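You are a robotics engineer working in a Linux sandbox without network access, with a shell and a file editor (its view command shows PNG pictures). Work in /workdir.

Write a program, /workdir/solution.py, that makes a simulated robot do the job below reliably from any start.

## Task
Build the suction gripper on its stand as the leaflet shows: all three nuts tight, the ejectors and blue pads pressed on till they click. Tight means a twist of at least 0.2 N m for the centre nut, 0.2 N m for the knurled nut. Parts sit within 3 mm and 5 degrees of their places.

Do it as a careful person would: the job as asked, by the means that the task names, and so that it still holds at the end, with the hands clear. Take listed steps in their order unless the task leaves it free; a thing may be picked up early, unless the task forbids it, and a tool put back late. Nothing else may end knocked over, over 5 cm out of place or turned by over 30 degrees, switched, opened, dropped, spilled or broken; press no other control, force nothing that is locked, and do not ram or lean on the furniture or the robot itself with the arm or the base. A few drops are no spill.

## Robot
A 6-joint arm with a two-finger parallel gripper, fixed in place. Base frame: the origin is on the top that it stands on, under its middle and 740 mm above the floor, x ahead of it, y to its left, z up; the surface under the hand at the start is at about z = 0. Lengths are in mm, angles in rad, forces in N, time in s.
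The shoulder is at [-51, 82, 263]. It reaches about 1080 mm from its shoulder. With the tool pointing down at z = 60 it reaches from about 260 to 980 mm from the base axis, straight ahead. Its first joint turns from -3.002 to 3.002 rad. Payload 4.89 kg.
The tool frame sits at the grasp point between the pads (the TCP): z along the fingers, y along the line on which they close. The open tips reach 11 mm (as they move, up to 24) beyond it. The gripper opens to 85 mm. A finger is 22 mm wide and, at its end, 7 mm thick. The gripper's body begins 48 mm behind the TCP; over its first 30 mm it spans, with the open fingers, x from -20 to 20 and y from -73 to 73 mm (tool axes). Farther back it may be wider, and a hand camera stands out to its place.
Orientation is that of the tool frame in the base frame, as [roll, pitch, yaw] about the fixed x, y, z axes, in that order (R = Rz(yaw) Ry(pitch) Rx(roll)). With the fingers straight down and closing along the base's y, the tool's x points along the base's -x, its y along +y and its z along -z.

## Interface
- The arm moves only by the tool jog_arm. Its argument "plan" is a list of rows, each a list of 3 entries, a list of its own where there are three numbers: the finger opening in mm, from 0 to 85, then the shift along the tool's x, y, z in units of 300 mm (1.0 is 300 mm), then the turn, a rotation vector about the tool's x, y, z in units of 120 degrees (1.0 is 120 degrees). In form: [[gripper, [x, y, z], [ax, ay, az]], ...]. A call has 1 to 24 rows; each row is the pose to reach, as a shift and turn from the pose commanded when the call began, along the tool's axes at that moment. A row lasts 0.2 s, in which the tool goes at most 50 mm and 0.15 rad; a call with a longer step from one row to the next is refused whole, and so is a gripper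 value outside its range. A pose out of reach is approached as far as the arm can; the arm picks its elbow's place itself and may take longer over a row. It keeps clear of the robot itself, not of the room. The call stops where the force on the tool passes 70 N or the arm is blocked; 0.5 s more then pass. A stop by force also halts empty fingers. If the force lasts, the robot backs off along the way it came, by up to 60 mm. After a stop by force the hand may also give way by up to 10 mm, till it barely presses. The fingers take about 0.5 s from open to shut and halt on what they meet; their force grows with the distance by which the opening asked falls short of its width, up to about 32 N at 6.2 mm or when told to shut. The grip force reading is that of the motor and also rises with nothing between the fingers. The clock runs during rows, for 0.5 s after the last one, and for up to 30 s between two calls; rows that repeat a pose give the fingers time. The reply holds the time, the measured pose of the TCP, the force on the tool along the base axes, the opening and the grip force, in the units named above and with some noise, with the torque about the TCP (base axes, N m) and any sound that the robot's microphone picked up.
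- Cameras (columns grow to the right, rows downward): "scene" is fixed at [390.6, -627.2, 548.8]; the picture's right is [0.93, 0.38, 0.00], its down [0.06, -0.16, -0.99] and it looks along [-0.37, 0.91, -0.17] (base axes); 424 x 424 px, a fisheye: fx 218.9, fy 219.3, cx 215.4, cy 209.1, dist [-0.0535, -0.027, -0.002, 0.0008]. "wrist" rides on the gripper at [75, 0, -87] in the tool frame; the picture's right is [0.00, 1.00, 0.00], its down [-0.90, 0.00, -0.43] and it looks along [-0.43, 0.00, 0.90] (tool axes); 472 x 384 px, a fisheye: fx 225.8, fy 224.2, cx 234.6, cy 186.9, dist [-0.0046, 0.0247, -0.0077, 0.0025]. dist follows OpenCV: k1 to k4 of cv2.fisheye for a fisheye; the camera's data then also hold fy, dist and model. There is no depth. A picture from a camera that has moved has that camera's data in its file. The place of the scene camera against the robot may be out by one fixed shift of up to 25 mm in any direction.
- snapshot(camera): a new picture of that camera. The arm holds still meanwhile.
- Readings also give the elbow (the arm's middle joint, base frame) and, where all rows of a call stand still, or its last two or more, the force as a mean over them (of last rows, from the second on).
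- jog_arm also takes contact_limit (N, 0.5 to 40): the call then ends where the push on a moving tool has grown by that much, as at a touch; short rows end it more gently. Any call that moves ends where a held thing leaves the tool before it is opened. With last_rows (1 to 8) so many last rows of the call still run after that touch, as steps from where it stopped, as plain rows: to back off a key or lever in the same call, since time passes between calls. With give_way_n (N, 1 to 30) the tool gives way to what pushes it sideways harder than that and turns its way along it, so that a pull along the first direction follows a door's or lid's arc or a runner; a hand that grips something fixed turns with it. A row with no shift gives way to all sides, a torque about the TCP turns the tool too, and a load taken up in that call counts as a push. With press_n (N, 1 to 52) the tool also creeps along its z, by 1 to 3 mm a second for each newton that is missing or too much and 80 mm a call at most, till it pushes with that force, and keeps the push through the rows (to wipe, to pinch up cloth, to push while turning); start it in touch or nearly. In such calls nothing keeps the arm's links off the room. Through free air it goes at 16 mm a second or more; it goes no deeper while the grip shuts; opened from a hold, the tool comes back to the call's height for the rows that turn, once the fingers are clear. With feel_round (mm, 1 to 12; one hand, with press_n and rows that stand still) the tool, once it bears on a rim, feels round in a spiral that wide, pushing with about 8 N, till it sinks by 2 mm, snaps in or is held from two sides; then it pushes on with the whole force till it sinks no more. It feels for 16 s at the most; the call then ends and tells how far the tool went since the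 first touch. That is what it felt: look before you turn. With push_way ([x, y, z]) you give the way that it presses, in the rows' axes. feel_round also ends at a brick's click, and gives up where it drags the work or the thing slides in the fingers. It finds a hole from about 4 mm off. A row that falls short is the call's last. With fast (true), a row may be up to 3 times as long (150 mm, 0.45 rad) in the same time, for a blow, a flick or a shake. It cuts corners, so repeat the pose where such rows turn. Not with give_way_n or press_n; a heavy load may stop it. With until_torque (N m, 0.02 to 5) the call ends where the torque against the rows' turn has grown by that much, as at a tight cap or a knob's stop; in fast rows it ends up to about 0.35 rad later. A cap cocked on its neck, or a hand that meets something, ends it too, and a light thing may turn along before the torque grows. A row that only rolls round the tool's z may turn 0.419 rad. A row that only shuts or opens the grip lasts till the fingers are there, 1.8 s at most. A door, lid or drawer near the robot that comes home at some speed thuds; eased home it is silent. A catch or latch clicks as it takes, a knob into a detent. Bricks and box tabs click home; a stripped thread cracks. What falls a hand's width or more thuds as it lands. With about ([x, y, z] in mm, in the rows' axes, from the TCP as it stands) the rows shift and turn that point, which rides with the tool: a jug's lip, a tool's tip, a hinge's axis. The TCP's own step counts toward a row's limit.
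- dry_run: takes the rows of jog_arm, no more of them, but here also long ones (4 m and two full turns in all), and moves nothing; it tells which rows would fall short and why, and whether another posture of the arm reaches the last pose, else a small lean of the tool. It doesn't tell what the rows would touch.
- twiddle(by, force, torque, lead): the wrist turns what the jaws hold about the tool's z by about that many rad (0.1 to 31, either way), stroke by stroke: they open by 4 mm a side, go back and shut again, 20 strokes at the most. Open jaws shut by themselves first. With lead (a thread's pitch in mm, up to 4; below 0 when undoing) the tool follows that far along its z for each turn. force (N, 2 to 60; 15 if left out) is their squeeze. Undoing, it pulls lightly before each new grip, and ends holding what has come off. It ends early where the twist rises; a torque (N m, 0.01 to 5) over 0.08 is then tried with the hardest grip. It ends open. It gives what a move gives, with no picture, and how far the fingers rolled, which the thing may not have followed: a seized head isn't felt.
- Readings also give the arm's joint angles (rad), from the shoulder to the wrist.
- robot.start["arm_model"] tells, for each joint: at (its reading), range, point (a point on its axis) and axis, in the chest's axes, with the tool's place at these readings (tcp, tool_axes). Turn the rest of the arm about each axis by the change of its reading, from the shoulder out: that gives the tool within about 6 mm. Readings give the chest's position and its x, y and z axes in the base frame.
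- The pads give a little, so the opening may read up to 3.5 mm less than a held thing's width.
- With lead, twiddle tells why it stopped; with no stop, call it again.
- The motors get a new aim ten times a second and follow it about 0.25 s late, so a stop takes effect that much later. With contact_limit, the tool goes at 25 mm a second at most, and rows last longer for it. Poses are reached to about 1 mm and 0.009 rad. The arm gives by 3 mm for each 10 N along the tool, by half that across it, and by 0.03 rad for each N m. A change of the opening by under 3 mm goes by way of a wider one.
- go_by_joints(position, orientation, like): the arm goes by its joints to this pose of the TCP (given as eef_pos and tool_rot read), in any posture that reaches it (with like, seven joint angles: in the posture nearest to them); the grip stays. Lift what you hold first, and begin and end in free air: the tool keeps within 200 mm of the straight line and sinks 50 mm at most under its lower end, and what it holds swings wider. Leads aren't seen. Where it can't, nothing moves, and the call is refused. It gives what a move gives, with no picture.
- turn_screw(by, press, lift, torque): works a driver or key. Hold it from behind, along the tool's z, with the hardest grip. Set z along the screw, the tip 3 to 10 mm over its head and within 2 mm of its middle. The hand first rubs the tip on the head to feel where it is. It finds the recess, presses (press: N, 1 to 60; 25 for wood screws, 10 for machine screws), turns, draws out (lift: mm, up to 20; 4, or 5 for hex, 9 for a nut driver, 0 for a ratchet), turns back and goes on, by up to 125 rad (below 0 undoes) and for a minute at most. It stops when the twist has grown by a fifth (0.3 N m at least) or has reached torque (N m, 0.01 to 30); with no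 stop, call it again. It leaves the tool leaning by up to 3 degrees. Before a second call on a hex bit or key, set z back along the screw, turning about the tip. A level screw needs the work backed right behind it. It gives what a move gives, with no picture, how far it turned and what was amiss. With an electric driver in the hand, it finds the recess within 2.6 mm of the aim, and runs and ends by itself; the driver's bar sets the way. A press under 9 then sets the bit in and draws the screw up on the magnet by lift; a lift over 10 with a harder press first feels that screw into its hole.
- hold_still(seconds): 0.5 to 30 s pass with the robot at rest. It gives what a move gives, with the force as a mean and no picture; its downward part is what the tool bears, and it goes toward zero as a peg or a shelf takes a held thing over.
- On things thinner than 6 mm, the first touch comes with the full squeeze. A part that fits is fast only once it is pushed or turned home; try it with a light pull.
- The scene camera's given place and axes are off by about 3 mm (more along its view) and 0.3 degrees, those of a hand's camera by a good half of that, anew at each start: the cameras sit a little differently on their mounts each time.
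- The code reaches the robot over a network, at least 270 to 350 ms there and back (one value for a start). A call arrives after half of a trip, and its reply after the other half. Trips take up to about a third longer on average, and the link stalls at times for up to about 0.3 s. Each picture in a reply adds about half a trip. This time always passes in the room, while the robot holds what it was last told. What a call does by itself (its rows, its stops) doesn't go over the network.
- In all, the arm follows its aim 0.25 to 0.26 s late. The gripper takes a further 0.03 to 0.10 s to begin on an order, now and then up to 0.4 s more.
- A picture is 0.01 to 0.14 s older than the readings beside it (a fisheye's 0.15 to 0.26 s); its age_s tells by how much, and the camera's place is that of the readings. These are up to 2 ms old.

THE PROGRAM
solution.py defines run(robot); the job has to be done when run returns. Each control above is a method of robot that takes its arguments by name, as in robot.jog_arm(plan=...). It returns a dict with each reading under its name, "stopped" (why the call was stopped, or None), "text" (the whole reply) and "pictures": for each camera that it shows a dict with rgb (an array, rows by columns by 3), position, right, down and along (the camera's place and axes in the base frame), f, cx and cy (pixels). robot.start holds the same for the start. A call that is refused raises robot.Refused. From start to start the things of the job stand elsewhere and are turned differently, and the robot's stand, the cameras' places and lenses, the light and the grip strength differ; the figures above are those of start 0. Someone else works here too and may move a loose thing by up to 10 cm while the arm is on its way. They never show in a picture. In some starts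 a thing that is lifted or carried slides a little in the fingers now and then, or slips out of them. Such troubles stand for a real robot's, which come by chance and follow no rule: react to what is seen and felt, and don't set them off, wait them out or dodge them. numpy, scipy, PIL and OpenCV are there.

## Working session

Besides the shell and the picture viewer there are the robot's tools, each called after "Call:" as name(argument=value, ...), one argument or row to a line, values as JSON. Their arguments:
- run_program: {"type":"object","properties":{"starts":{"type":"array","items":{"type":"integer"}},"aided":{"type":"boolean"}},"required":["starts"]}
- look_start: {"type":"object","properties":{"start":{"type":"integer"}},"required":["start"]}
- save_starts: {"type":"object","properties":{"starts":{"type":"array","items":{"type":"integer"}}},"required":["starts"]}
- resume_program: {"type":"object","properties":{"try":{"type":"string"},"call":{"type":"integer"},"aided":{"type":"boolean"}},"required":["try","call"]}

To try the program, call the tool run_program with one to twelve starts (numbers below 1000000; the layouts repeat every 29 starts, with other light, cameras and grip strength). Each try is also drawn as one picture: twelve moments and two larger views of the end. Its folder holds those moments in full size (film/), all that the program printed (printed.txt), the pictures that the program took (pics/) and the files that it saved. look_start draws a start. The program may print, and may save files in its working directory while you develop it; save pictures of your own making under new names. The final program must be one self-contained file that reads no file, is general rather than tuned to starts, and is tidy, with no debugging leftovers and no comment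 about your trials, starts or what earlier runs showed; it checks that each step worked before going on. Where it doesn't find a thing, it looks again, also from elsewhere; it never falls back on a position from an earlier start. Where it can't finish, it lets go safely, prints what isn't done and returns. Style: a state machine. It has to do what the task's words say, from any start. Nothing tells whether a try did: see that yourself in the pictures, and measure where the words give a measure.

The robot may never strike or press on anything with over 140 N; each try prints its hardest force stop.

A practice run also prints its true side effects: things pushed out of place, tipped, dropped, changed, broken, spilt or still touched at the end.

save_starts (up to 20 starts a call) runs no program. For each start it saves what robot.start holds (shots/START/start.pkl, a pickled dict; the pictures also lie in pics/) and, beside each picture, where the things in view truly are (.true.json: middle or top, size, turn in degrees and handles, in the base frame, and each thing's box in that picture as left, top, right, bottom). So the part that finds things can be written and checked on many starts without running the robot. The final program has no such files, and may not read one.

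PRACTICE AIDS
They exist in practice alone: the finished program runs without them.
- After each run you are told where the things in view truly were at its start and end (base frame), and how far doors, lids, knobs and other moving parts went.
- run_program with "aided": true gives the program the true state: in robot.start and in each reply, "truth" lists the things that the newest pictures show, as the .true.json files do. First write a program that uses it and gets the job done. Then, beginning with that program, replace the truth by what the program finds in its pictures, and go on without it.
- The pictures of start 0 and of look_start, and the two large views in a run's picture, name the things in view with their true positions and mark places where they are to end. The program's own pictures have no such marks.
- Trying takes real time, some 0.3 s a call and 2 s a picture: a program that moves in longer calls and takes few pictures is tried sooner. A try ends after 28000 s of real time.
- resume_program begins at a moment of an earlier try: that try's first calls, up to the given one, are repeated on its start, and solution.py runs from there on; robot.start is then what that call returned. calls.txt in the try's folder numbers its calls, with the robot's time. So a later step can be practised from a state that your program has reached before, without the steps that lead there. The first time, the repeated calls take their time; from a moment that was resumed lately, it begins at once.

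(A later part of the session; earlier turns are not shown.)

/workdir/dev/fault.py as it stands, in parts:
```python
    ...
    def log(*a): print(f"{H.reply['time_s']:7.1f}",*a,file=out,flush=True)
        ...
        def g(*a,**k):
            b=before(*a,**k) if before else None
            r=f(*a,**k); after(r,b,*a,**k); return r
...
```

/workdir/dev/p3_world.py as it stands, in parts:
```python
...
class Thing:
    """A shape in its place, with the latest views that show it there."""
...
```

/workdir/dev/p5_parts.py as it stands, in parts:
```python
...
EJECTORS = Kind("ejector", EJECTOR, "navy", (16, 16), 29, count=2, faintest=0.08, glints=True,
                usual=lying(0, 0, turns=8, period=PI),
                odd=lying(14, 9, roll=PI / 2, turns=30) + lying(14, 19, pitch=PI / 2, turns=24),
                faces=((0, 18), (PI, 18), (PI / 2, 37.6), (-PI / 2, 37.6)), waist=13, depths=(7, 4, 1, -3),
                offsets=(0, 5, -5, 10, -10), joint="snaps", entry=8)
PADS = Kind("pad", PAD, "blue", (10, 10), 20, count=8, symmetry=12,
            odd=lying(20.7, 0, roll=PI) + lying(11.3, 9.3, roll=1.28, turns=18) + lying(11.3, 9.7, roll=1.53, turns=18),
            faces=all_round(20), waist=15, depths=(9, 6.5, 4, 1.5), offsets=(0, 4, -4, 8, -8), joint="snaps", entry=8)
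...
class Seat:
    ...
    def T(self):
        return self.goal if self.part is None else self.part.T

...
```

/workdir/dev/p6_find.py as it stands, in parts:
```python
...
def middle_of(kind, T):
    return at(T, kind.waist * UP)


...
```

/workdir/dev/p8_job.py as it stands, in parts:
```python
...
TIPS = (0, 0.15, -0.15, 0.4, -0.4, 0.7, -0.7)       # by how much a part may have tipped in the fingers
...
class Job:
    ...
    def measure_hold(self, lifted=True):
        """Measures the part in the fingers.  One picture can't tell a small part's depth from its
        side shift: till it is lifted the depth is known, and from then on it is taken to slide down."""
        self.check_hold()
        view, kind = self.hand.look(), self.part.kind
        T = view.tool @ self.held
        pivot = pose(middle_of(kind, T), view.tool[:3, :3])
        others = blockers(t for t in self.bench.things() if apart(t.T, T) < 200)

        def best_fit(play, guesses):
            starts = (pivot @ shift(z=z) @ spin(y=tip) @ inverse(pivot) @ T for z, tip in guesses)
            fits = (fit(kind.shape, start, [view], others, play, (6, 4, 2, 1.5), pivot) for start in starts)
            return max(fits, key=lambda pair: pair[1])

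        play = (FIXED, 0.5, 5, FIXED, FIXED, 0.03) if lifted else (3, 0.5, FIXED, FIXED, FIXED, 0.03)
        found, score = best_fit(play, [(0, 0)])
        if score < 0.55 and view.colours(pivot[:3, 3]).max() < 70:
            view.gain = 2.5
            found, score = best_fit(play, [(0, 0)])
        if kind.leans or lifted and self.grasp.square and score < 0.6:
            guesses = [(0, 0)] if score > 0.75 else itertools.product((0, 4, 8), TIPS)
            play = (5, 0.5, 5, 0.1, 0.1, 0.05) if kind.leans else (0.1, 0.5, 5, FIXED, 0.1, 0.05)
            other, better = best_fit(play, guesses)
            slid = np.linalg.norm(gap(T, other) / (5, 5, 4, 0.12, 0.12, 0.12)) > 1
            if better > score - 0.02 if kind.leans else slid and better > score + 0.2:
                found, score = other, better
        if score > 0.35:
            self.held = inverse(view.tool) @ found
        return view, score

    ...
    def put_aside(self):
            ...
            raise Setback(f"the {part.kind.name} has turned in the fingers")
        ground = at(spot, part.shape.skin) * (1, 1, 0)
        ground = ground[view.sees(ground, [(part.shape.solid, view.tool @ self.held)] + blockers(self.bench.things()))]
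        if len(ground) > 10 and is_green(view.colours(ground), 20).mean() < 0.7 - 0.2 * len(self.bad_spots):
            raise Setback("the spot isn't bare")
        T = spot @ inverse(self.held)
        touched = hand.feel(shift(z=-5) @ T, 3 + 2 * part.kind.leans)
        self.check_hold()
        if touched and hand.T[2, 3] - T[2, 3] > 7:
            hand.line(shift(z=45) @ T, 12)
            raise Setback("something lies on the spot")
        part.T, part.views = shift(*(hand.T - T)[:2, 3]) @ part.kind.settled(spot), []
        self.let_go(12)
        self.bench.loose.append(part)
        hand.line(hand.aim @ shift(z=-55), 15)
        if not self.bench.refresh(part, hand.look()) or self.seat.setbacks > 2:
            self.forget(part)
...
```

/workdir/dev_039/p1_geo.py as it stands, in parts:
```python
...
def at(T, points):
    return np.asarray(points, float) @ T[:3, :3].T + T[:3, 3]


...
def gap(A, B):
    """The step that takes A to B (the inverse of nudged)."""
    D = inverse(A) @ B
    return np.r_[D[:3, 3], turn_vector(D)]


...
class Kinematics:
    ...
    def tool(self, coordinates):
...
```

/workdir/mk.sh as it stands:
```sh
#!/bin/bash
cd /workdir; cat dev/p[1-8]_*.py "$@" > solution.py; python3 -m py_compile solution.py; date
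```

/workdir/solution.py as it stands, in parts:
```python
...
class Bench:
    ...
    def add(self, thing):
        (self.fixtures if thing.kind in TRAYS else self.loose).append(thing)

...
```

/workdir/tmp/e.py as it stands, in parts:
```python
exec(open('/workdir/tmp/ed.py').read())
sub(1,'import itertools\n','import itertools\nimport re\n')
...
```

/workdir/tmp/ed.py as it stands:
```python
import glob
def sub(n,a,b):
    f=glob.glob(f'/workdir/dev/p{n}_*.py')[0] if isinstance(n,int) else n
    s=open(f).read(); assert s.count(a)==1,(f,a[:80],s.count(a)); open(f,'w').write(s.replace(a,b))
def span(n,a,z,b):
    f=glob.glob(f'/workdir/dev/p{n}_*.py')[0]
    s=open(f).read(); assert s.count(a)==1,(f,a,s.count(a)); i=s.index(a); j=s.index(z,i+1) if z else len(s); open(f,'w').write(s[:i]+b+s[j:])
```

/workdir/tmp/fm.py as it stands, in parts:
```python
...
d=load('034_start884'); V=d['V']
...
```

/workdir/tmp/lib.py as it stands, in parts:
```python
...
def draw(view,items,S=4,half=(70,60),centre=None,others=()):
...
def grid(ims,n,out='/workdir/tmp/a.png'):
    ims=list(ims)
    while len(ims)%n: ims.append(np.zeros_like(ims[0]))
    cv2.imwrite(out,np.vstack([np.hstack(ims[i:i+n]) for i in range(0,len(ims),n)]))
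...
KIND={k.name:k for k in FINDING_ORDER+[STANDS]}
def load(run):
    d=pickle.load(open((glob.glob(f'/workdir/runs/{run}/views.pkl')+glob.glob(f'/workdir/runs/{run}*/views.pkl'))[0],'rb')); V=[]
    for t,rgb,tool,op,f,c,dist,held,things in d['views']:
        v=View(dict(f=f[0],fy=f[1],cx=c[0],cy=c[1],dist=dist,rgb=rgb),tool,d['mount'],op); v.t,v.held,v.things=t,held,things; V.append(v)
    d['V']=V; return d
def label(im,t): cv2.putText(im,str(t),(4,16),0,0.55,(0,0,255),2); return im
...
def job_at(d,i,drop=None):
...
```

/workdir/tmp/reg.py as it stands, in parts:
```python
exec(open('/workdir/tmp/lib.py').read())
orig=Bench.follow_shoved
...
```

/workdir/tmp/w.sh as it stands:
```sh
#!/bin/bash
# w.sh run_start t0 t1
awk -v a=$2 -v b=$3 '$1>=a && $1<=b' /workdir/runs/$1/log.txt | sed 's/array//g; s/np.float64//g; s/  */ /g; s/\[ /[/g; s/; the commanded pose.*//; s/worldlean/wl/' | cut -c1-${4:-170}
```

```bash
cd /workdir && python3 - <<'E'
exec(open('tmp/ed.py').read())
sub(8,'''        if kind.leans or lifted and self.grasp.square and score < 0.6:
            guesses = [(0, 0)] if score > 0.75 else itertools.product((0, 4, 8), TIPS)
''','''        if kind.leans or lifted and score < (0.6 if self.grasp.square else 0.35):
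            guesses = [(0, 0)] if score > 0.75 else itertools.product(range(0, 9 if score > 0.35 else 21, 4), TIPS)
''')
sub(8,'''        if touched and hand.T[2, 3] - T[2, 3] > 7:''','''        if touched and hand.T[2, 3] - T[2, 3] > 7 * (1 + len(self.bad_spots)):''')
E
cat > tmp/v.py <<'E'
exec(open('/workdir/tmp/lib.py').read())
ims=[]
for run,t,kind in (('036_start1161',1270.6,PADS),('037_start1174',1221.2,EJECTORS),('041_start1759',162.3,PADS),('041_start1762',1850.4,EJECTORS),('035_start895',248.1,EJECTORS),('038_start1185',231.9,EJECTORS),('035_start898',1478.8,PADS),('037_start1175',1293.0,PADS)):
    try: d=load(run)
    except Exception as e: print(run,e); continue
    v=min(d['V'],key=lambda v:abs(v.t-t)); J=job_at(d,d['V'].index(v)); J.held=v.held; J.part=Thing(kind.shape,np.eye(4),kind); J.check_hold=lambda:0; J.hand.look=lambda:v; J.grasp=types.SimpleNamespace(square=False)
    t0=time.time(); s=J.measure_hold()[1]; g=gap(v.held,J.held); print(run,round(s,2),middle_of(kind,J.held)-middle_of(kind,v.held),np.degrees(g[3:]),time.time()-t0)
    ims.append(label(draw(v,[(kind.shape,v.tool@J.held)],3,(52,52),centre=at(v.tool,(0,0,20))),run[9:]))
grid(ims,4)
E
OMP_NUM_THREADS=1 python3 tmp/v.py; tmp/w.sh 036_start1161 1265 1330 130; tmp/w.sh 037_start1174 1215 1250 130
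```

```text
036_start1161 0.0 [0. 0. 0.] [0. 0. 0.] 0.22285938262939453
037_start1174 0.78 [ 4.94 -0.07 11.35] [-0.88 -0.41 -0.15] 0.5032072067260742
041_start1759 0.82 [ 3.05 -0.04  9.92] [-15.66 -27.1    0.04] 0.24475550651550293
041_start1762 0.67 [-0.15  0.36 22.68] [-0.01 -0.33 -2.97] 0.29865074157714844
035_start895 0.91 [-0.8  -0.17  5.94] [80.57 -0.12 -0.71] 0.29765772819519043
038_start1185 0.9 [ 0.53  0.3  10.75] [42.68 -0.16 -0.12] 0.30295491218566895
035_start898 0.88 [ 0.72 -0.06 12.15] [ 0.43 -0.81 -0.01] 0.3656005859375
037_start1175 0.84 [ 0.   -0.3   8.81] [0. 0. 0.] 0.009435892105102539
 1270.6 look 120
 1270.6 hold q 0.00 change [0. 0. 0. 0. 0. 0.] mid [0.03 0.03 15.2 ] w 17.5
 1276.5 look 121
 1276.5 hold q 0.00 change [0. 0. 0. 0. 0. 0.] mid [0.03 0.03 15.2 ] w 17.5
 1281.3 feel [-0.12 0. 0.07]
 1284.1 look 122
 1284.1 refresh False [0. 0. 0. 0. 0. 0.]
 1284.1 SAY put the pad aside
 1289.8 look 123
 1292.6 look 124
 1292.6 detect 2 [('pad', ([160.23, 632.43, 20.7 ]), 180)]
 1292.6 plan pad [160.23 632.43 20.7 ] tilt 180 aside False ('cost 10.6 sq 0 flip 0 open 32 back 48 wl 38', 'tip', ([-4.05, 0. , 1
 1300.4 look 125
 1300.4 refresh True [-0.51 -0.92 -0. 0. -0. -0. ]
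 1304.4 settle [-0.22 0.39 -0.12 0.05 0.06 -0.05] 4.0 s
 1308.6 feel [0.12 -0.19 -0.4 ]
 1309.8 grip 9.0 19.2 [0.1 -0.34 0.07]
 1309.8 look 126
 1309.8 hold q 0.92 change [0.36 0.09 0. 0. 0. -0.19] mid [5.69 -0.07 25.72] w 19.2
 1314.0 feel [0.46 -0.09 0.49]
 1323.8 look 127
 1323.8 hold q 0.93 change [0. 0.04 -0.6 0. 0. -0.13] mid [5.69 -0.1 26.32] w 19.2
 1328.5 feel touched [5.35 -0.12 -4.22]
 1221.2 look 107
 1221.2 hold q 0.10 change [0. 0. 0. 0. 0. 0.] mid [0.81 -0.08 22.38] w 38.0
 1226.4 feel touched [5.12 -0.27 -1.99]
 1229.3 look 108
 1229.3 refresh False [0. 0. 0. 0. 0. 0.]
 1229.3 SAY put the ejector aside
 1236.8 look 109
 1239.8 look 110
 1239.8 detect 2 [('ejector', ([521.4 , 359.96, 0. ]), 0)]
 1239.8 plan ejector [521.4 359.96 0. ] tilt 0 aside False ('cost 0.1 sq 1 flip 0 open 30 back 48 wl 0', 'tip', ([0., -0., 6.])) c
 1243.0 look 111
 1243.0 refresh True [0.05 0.42 0. -0. -0. -1.81]
 1246.6 settle [0.68 -0.87 0.11 -0.03 -0. 0.04] 3.6 s
```

View /workdir/tmp/a.png

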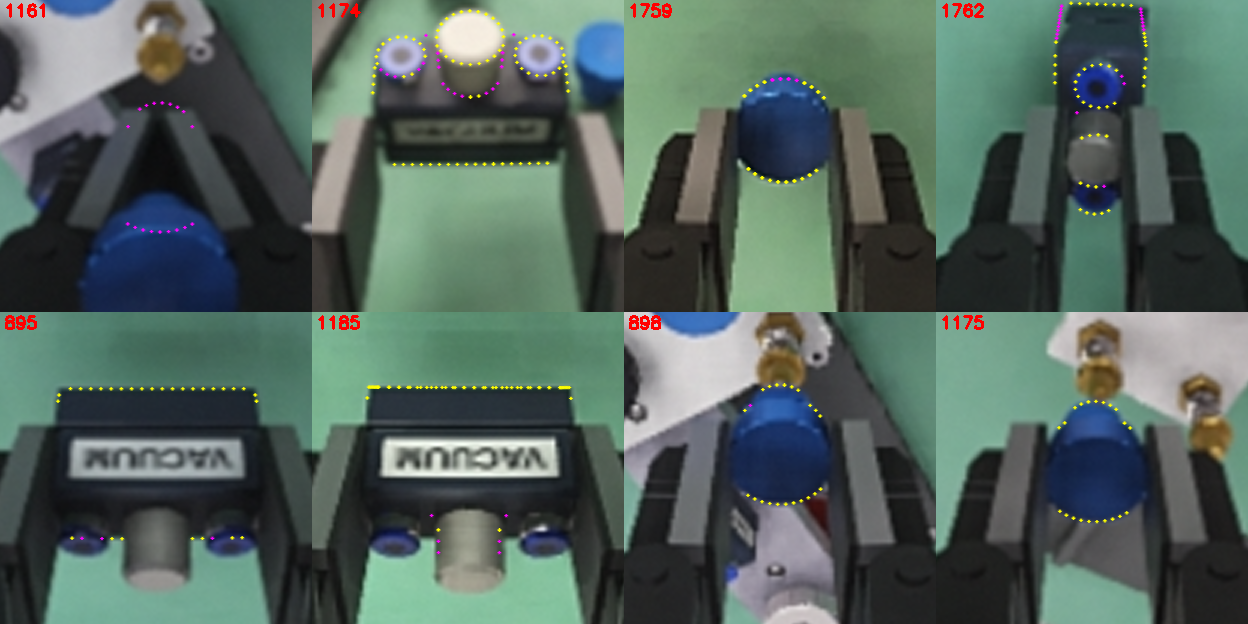

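```bash
cd /workdir && python3 - <<'E'
exec(open('tmp/ed.py').read())
sub(8,'''        if kind.leans or lifted and score < (0.6 if self.grasp.square else 0.35):
            guesses = [(0, 0)] if score > 0.75 else itertools.product(range(0, 9 if score > 0.35 else 21, 4), TIPS)
''','''        if kind.leans or lifted and score < (0.6 if self.grasp.square else 0.25):
            slides, tips = range(0, 9 if score > 0.25 else 21, 4), TIPS if kind.leans or self.grasp.square else (0,)
            guesses = [(0, 0)] if score > 0.75 else itertools.product(slides, tips)
''')
E
OMP_NUM_THREADS=1 python3 tmp/v.py; cat > tmp/u.py <<'E'
exec(open('/workdir/tmp/lib.py').read())
import re
n=0
for f in sorted(glob.glob('/workdir/runs/03[5-8]*/log.txt')+glob.glob('/workdir/runs/041*/log.txt')):
    run=f.split('/')[-2]; cases=[]; first=True
    for l in open(f):
        m=re.match(r'\s*([\d.]+) plan ([a-z ]+) \[.* sq (\d)',l)
        if m: kind=KIND[m[2]]; sq=int(m[3]); first=True
        m=re.match(r'\s*([\d.]+)\s+hold q ([\d.]+)',l)
        if m:
            if not first and float(m[2])<0.4: cases.append((float(m[1]),kind,sq,float(m[2])))
            first=False
    if not cases: continue
    d=load(run)
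    for t,kind,sq,q in cases[:4]:
        v=min(d['V'],key=lambda v:abs(v.t-t)); J=job_at(d,d['V'].index(v)); J.held=v.held; J.part=Thing(kind.shape,np.eye(4),kind); J.check_hold=lambda:0; J.hand.look=lambda:v; J.grasp=types.SimpleNamespace(square=sq)
        s=J.measure_hold()[1]; g=gap(v.held,J.held); print(run,t,kind.name,sq,q,'->',round(s,2),(middle_of(kind,J.held)-middle_of(kind,v.held)).round(),np.degrees(g[3:]).round())
E
OMP_NUM_THREADS=1 python3 tmp/u.py | head -50
```

```text
036_start1161 0.0 [0. 0. 0.] [0. 0. 0.] 0.025835752487182617
037_start1174 0.38 [-0.67 -0.24 20.27] [ 2.13 -0.71 -0.36] 0.08408951759338379
041_start1759 0.72 [ 0.73 -0.11 14.22] [2.61 4.53 0.  ] 0.03854084014892578
041_start1762 0.67 [-0.15  0.36 22.68] [-0.01 -0.33 -2.97] 0.05473518371582031
035_start895 0.31 [0. 0. 0.] [0. 0. 0.] 0.03285717964172363
038_start1185 0.33 [0. 0. 0.] [0. 0. 0.] 0.022995710372924805
035_start898 0.84 [ 0.08  0.   12.89] [-0.25  0.43  0.  ] 0.06475543975830078
037_start1175 0.84 [ 0.   -0.3   8.81] [0. 0. 0.] 0.01270747184753418
035_start895 248.1 ejector 0 0.31 -> 0.31 [0. 0. 0.] [0. 0. 0.]
036_start1161 1270.6 pad 1 0.0 -> 0.0 [0. 0. 0.] [0. 0. 0.]
036_start1161 1276.5 pad 1 0.0 -> 0.0 [0. 0. 0.] [0. 0. 0.]
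037_start1174 1221.2 ejector 0 0.1 -> 0.38 [-1. -0. 20.] [ 2. -1. -0.]
038_start1185 231.9 ejector 0 0.33 -> 0.33 [0. 0. 0.] [0. 0. 0.]
041_start1759 162.3 pad 0 0.0 -> 0.72 [ 1. -0. 14.] [3. 5. 0.]
041_start1759 169.1 pad 0 0.0 -> 0.72 [ 1. -0. 14.] [2. 4. 0.]
041_start1759 171.3 pad 0 0.0 -> 0.72 [ 1. -0. 14.] [3. 5. 0.]
041_start1759 177.9 pad 0 0.0 -> 0.6 [-1. -0. 16.] [-2. -3.  0.]
041_start1762 1850.4 ejector 1 0.2 -> 0.67 [-0.  0. 23.] [-0. -0. -3.]
041_start1762 1850.4 ejector 1 0.2 -> 0.67 [-0.  0. 23.] [-0. -0. -3.]
041_start1762 1852.7 ejector 1 0.17 -> 0.66 [-0.  0. 23.] [-0. -0. -3.]
041_start1762 1858.2 ejector 1 0.2 -> 0.73 [-0. -0. 22.] [ 0.  0. -4.]
```

```bash
cd /workdir && for i in 1 2 3 4 5 6 7 8; do diff dev_039/p${i}_*.py dev/p${i}_*.py; done | cut -c1-140; tail -3 solution.py | cut -c1-120; ls runs | tail -2
```

```text
196c196
<         return values.reshape(-1, 3)[:count].reshape(*pixels.shape[:-1], 3)
---
>         return values.reshape(-1, *image.shape[2:])[:count].reshape(pixels.shape[:-1] + image.shape[2:])
212a213
> EARTHING_STUD = shift(MAT_LENGTH / 2 - 55, MAT_DEPTH / 2 - 45)
57a58
> BRASS = np.array([(x, y, z) for x, y in POSTS for z in (11, 35)])
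72a73,82
> def brass_distances(view, known):
>     """How many pixels each pixel is outside the brass in a view, leaving out the brass at the known points."""
>     red, green, blue = np.moveaxis(view.rgb.astype(float), -1, 0)
>     brass = np.uint8((green > 1.35 * blue + 6) & (red > green) & (red < 1.7 * green))
>     for point in known:
>         radius = 9 * view.focal[0] / np.linalg.norm(view.eye - point)
>         cv2.circle(brass, view.project(point).astype(int).tolist(), int(radius), 0, -1)
>     return cv2.distanceTransform(1 - brass, cv2.DIST_L2, 3) - cv2.distanceTransform(brass, cv2.DIST_L2, 3)
> 
> 
149a160
>                                   (self.by_the_posts(kind, seed, views), 0.02),
178a190,210
>     def by_the_posts(self, kind, seed, views):
>         """For a plate: the few poses near the seed, at any slant, in which its posts fall on brass in all views."""
>         if kind is not PLATES:
>             return
>         known = [point for t in self.things() if t.kind is PLATES for point in at(t.T, BRASS)]
>         maps = [(view, brass_distances(view, known)) for view in views]
>         random, spread, middle = np.random.default_rng(0), np.array([25, 25, 15, 0.5, 0.5, 0.9]), seed @ shift(z=35)
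> 
>         def misses(steps, cap):
>             turned = (BRASS - 20 * UP) @ Rotation.from_rotvec(-steps[:, 3:]).as_matrix()
>             points = at(middle, turned + steps[:, None, :3])
>             return sum(np.minimum(view.sample(image, view.project(points)), cap).sum(1) for view, image in maps)
> 
>         steps = random.normal(size=(6000, 6)) * spread
>         steps = steps[np.argsort(misses(steps, 25))[:150]]
>         for scale in 0.5 * 0.85 ** np.arange(14):
>             tries = steps + np.sign(range(20))[:, None, None] * random.normal(size=(20, *steps.shape)) * spread * scale
>             steps = tries[misses(tries.reshape(-1, 6), 4 + 30 * scale).reshape(20, -1).argmin(0), range(len(steps))]
>         for step in steps[np.argsort(misses(steps, 5))[:4]]:
>             yield middle @ pose(step[:3], turn(step[3:])) @ shift(z=-20)
> 
187c219,232
<         return any(same_spot(t, kind, T, 10) for t in self.phantoms)
---
>         """Whether what shows there is known to be something else."""
>         return apart(self.mat @ EARTHING_STUD, T) < 35 or any(same_spot(t, kind, T, 10) for t in self.phantoms)
> 
>     def follow_shoved(self, kind, T, score, views):
>         """A part that falls may shove others: measures anew the small ones that a good sighting overlaps,
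>         and forgets those that are gone."""
>         points = at(T, kind.shape.skin)
>         for other in [t for t in self.loose if score > 0.6 and not t.kind.leans and t.room(points) < -1.5]:
>             around = self.around(other.T, other.kind, [other])
>             S, match = fit(other.shape, other.T, views, around, other.kind.spread, (8, 5, 3, 1.5))
>             if match > 0.6:
>                 other.T, other.views = S, list(views)
>             elif match < score - 0.35:
>                 self.loose.remove(other)
218a264
>                 self.follow_shoved(kind, T, score, seeing)
244a291
>         self.follow_shoved(kind, T, score, views)
193,194c193,195
<         if kind.leans or lifted and self.grasp.square and score < 0.6:
<             guesses = [(0, 0)] if score > 0.75 else itertools.product((0, 4, 8), TIPS)
---
>         if kind.leans or lifted and score < (0.6 if self.grasp.square else 0.25):
>             slides, tips = range(0, 9 if score > 0.25 else 21, 4), TIPS if kind.leans or self.grasp.square else (0,)
>             guesses = [(0, 0)] if score > 0.75 else itertools.product(slides, tips)
413c414
<             self.forget(part)
---
>             self.note_failure(part.T)
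436,437c437,438
<     def fail_grasp(self, T, why):
<         """Backs out, and has the part looked for anew: it may have moved, or never have been there."""
---
>     def note_failure(self, T):
>         """Has the part looked for anew: it may have moved, or never have been there."""
439d439
<         self.hand.line(T @ shift(z=-self.grasp.back), 12)
442a443,446
> 
>     def fail_grasp(self, T, why):
>         self.hand.line(T @ shift(z=-self.grasp.back), 12)
>         self.note_failure(T)
511c515
<         if touched and hand.T[2, 3] - T[2, 3] > 7:
---
>         if touched and hand.T[2, 3] - T[2, 3] > 7 * (1 + len(self.bad_spots)):
    finally:
        log('cpu',_time.process_time())
        pickle.dump(dict(views=views,truths=truths,mount=H.mount,mat=J.bench.mat,leaflet=J.leaflet.T,start={k:v for k,v 
041_start1762
041_start1763
```

```bash
cd /workdir && ./mk.sh && awk 'length>120' solution.py | wc -l && wc -l solution.py && python3 - <<'E'
import ast,re,collections
s=open('solution.py').read(); t=ast.parse(s)
words=collections.Counter(re.findall(r'[A-Za-z_]\w*',s))
names=set()
for n in ast.walk(t):
    if isinstance(n,(ast.FunctionDef,ast.ClassDef)): names.add(n.name)
    if isinstance(n,ast.Name) and isinstance(n.ctx,ast.Store): names.add(n.id)
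    if isinstance(n,ast.Attribute) and isinstance(n.ctx,ast.Store): names.add(n.attr)
    if isinstance(n,ast.arg): names.add(n.arg)
print('once only:',[n for n in names if words[n]==1])
for f in ast.walk(t):
    if isinstance(f,ast.FunctionDef):
        st={n.id for n in ast.walk(f) if isinstance(n,ast.Name) and isinstance(n.ctx,ast.Store)}|{a.arg for a in f.args.args}
        ld={n.id for n in ast.walk(f) if isinstance(n,ast.Name) and isinstance(n.ctx,ast.Load)}
        if st-ld-{'_','self'}: print(f.name,st-ld-{'_','self'})
E
grep -n "open(\|pickle\|truth\|INJECT\|debug\|trial\|imwrite\|sleep" solution.py | cut -c1-120; grep -n "#" solution.py | cut -c1-150 | head -50; cp -r dev dev_042
```

```text
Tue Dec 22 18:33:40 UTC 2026
0
2504 solution.py
once only: []
1709:    def ways_to_the_open(self, part, things):
1752:        ways, best = self.ways_to_the_open(part, things), None
23:# ------------------------------------------------------------------ geometry
290:# -------------------------------------------------------------------- vision
598:# --------------------------------------------------------- obstacles and ways
630:CASINGS = np.array([-17, 8, 21, 3, 3])              # from the upper arm on, how far each link stands out of its spheres
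631:STRIDES = np.array([500, 1, 1, 250, 250, 100])      # mm that a unit of each of the arm's coordinates counts for
770:# ------------------------------------------------------------------ the bench
835:# -------------------------------------------------------------------- motion
955:# ----------------------------------------------------------------- the parts
1045:    paint: str                          # it shows as a patch of this paint,
1046:    half: tuple                         # of this half size,
1047:    height: float                       # this high over the mat
1049:    faintest: float = 0.3               # the least score of such a patch
1050:    glints: bool = False                # whether it is small and shows some white, however it lies
1051:    usual: tuple = (np.eye(4),)         # poses that it lies in, about
1052:    odd: tuple = ()                     # the same when it has toppled
1053:    leans: bool = False                 # whether it is flat and may lie aslant on other things
1054:    symmetry: int = 2                   # turns in which it is the same; many if it is round
1055:    faces: tuple = ()                   # (turn, width) of each way to close the fingers on its sides
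1056:    waist: float = 0.0                  # height of the middle of those faces
1057:    depths: tuple = ()                  # how far the tips may go past the waist, best first
1058:    offsets: tuple = (0,)               # how far off its middle it may be held
1059:    joint: str = "rests"                # rests, screws or snaps
1060:    entry: float = 0.0                  # height over its seat at which it meets the pins
1167:# ------------------------------------------------------------ finding things
1486:# -------------------------------------------------------------------- grasps
1488:FITS = ((0.0, 6.0, 3.0), (0.5, 4.0, 1.5), (1.6, 2.5, 0.3))     # cost, gap beside the part, growth of the fingers
1763:# ------------------------------------------------------------------- the job
1765:PITCH, TORQUE, TIGHT = 1.25, 0.38, 0.27             # mm; N m asked for, and the least that will do
1767:TIPS = (0, 0.15, -0.15, 0.4, -0.4, 0.7, -0.7)       # by how much a part may have tipped in the fingers
1768:HAND_LANE = Shape([(-55, -70, -320, 105, 70, 0)])   # the room that the hand needs behind a grasp
1813:    # ---- moving and looking
1917:    # ---- holding
1981:    # ---- states: getting to know the bench
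2073:    # ---- states: fetching a part
2302:    # ---- states: putting a part on
2479:    # ---- states: trouble and the end
```

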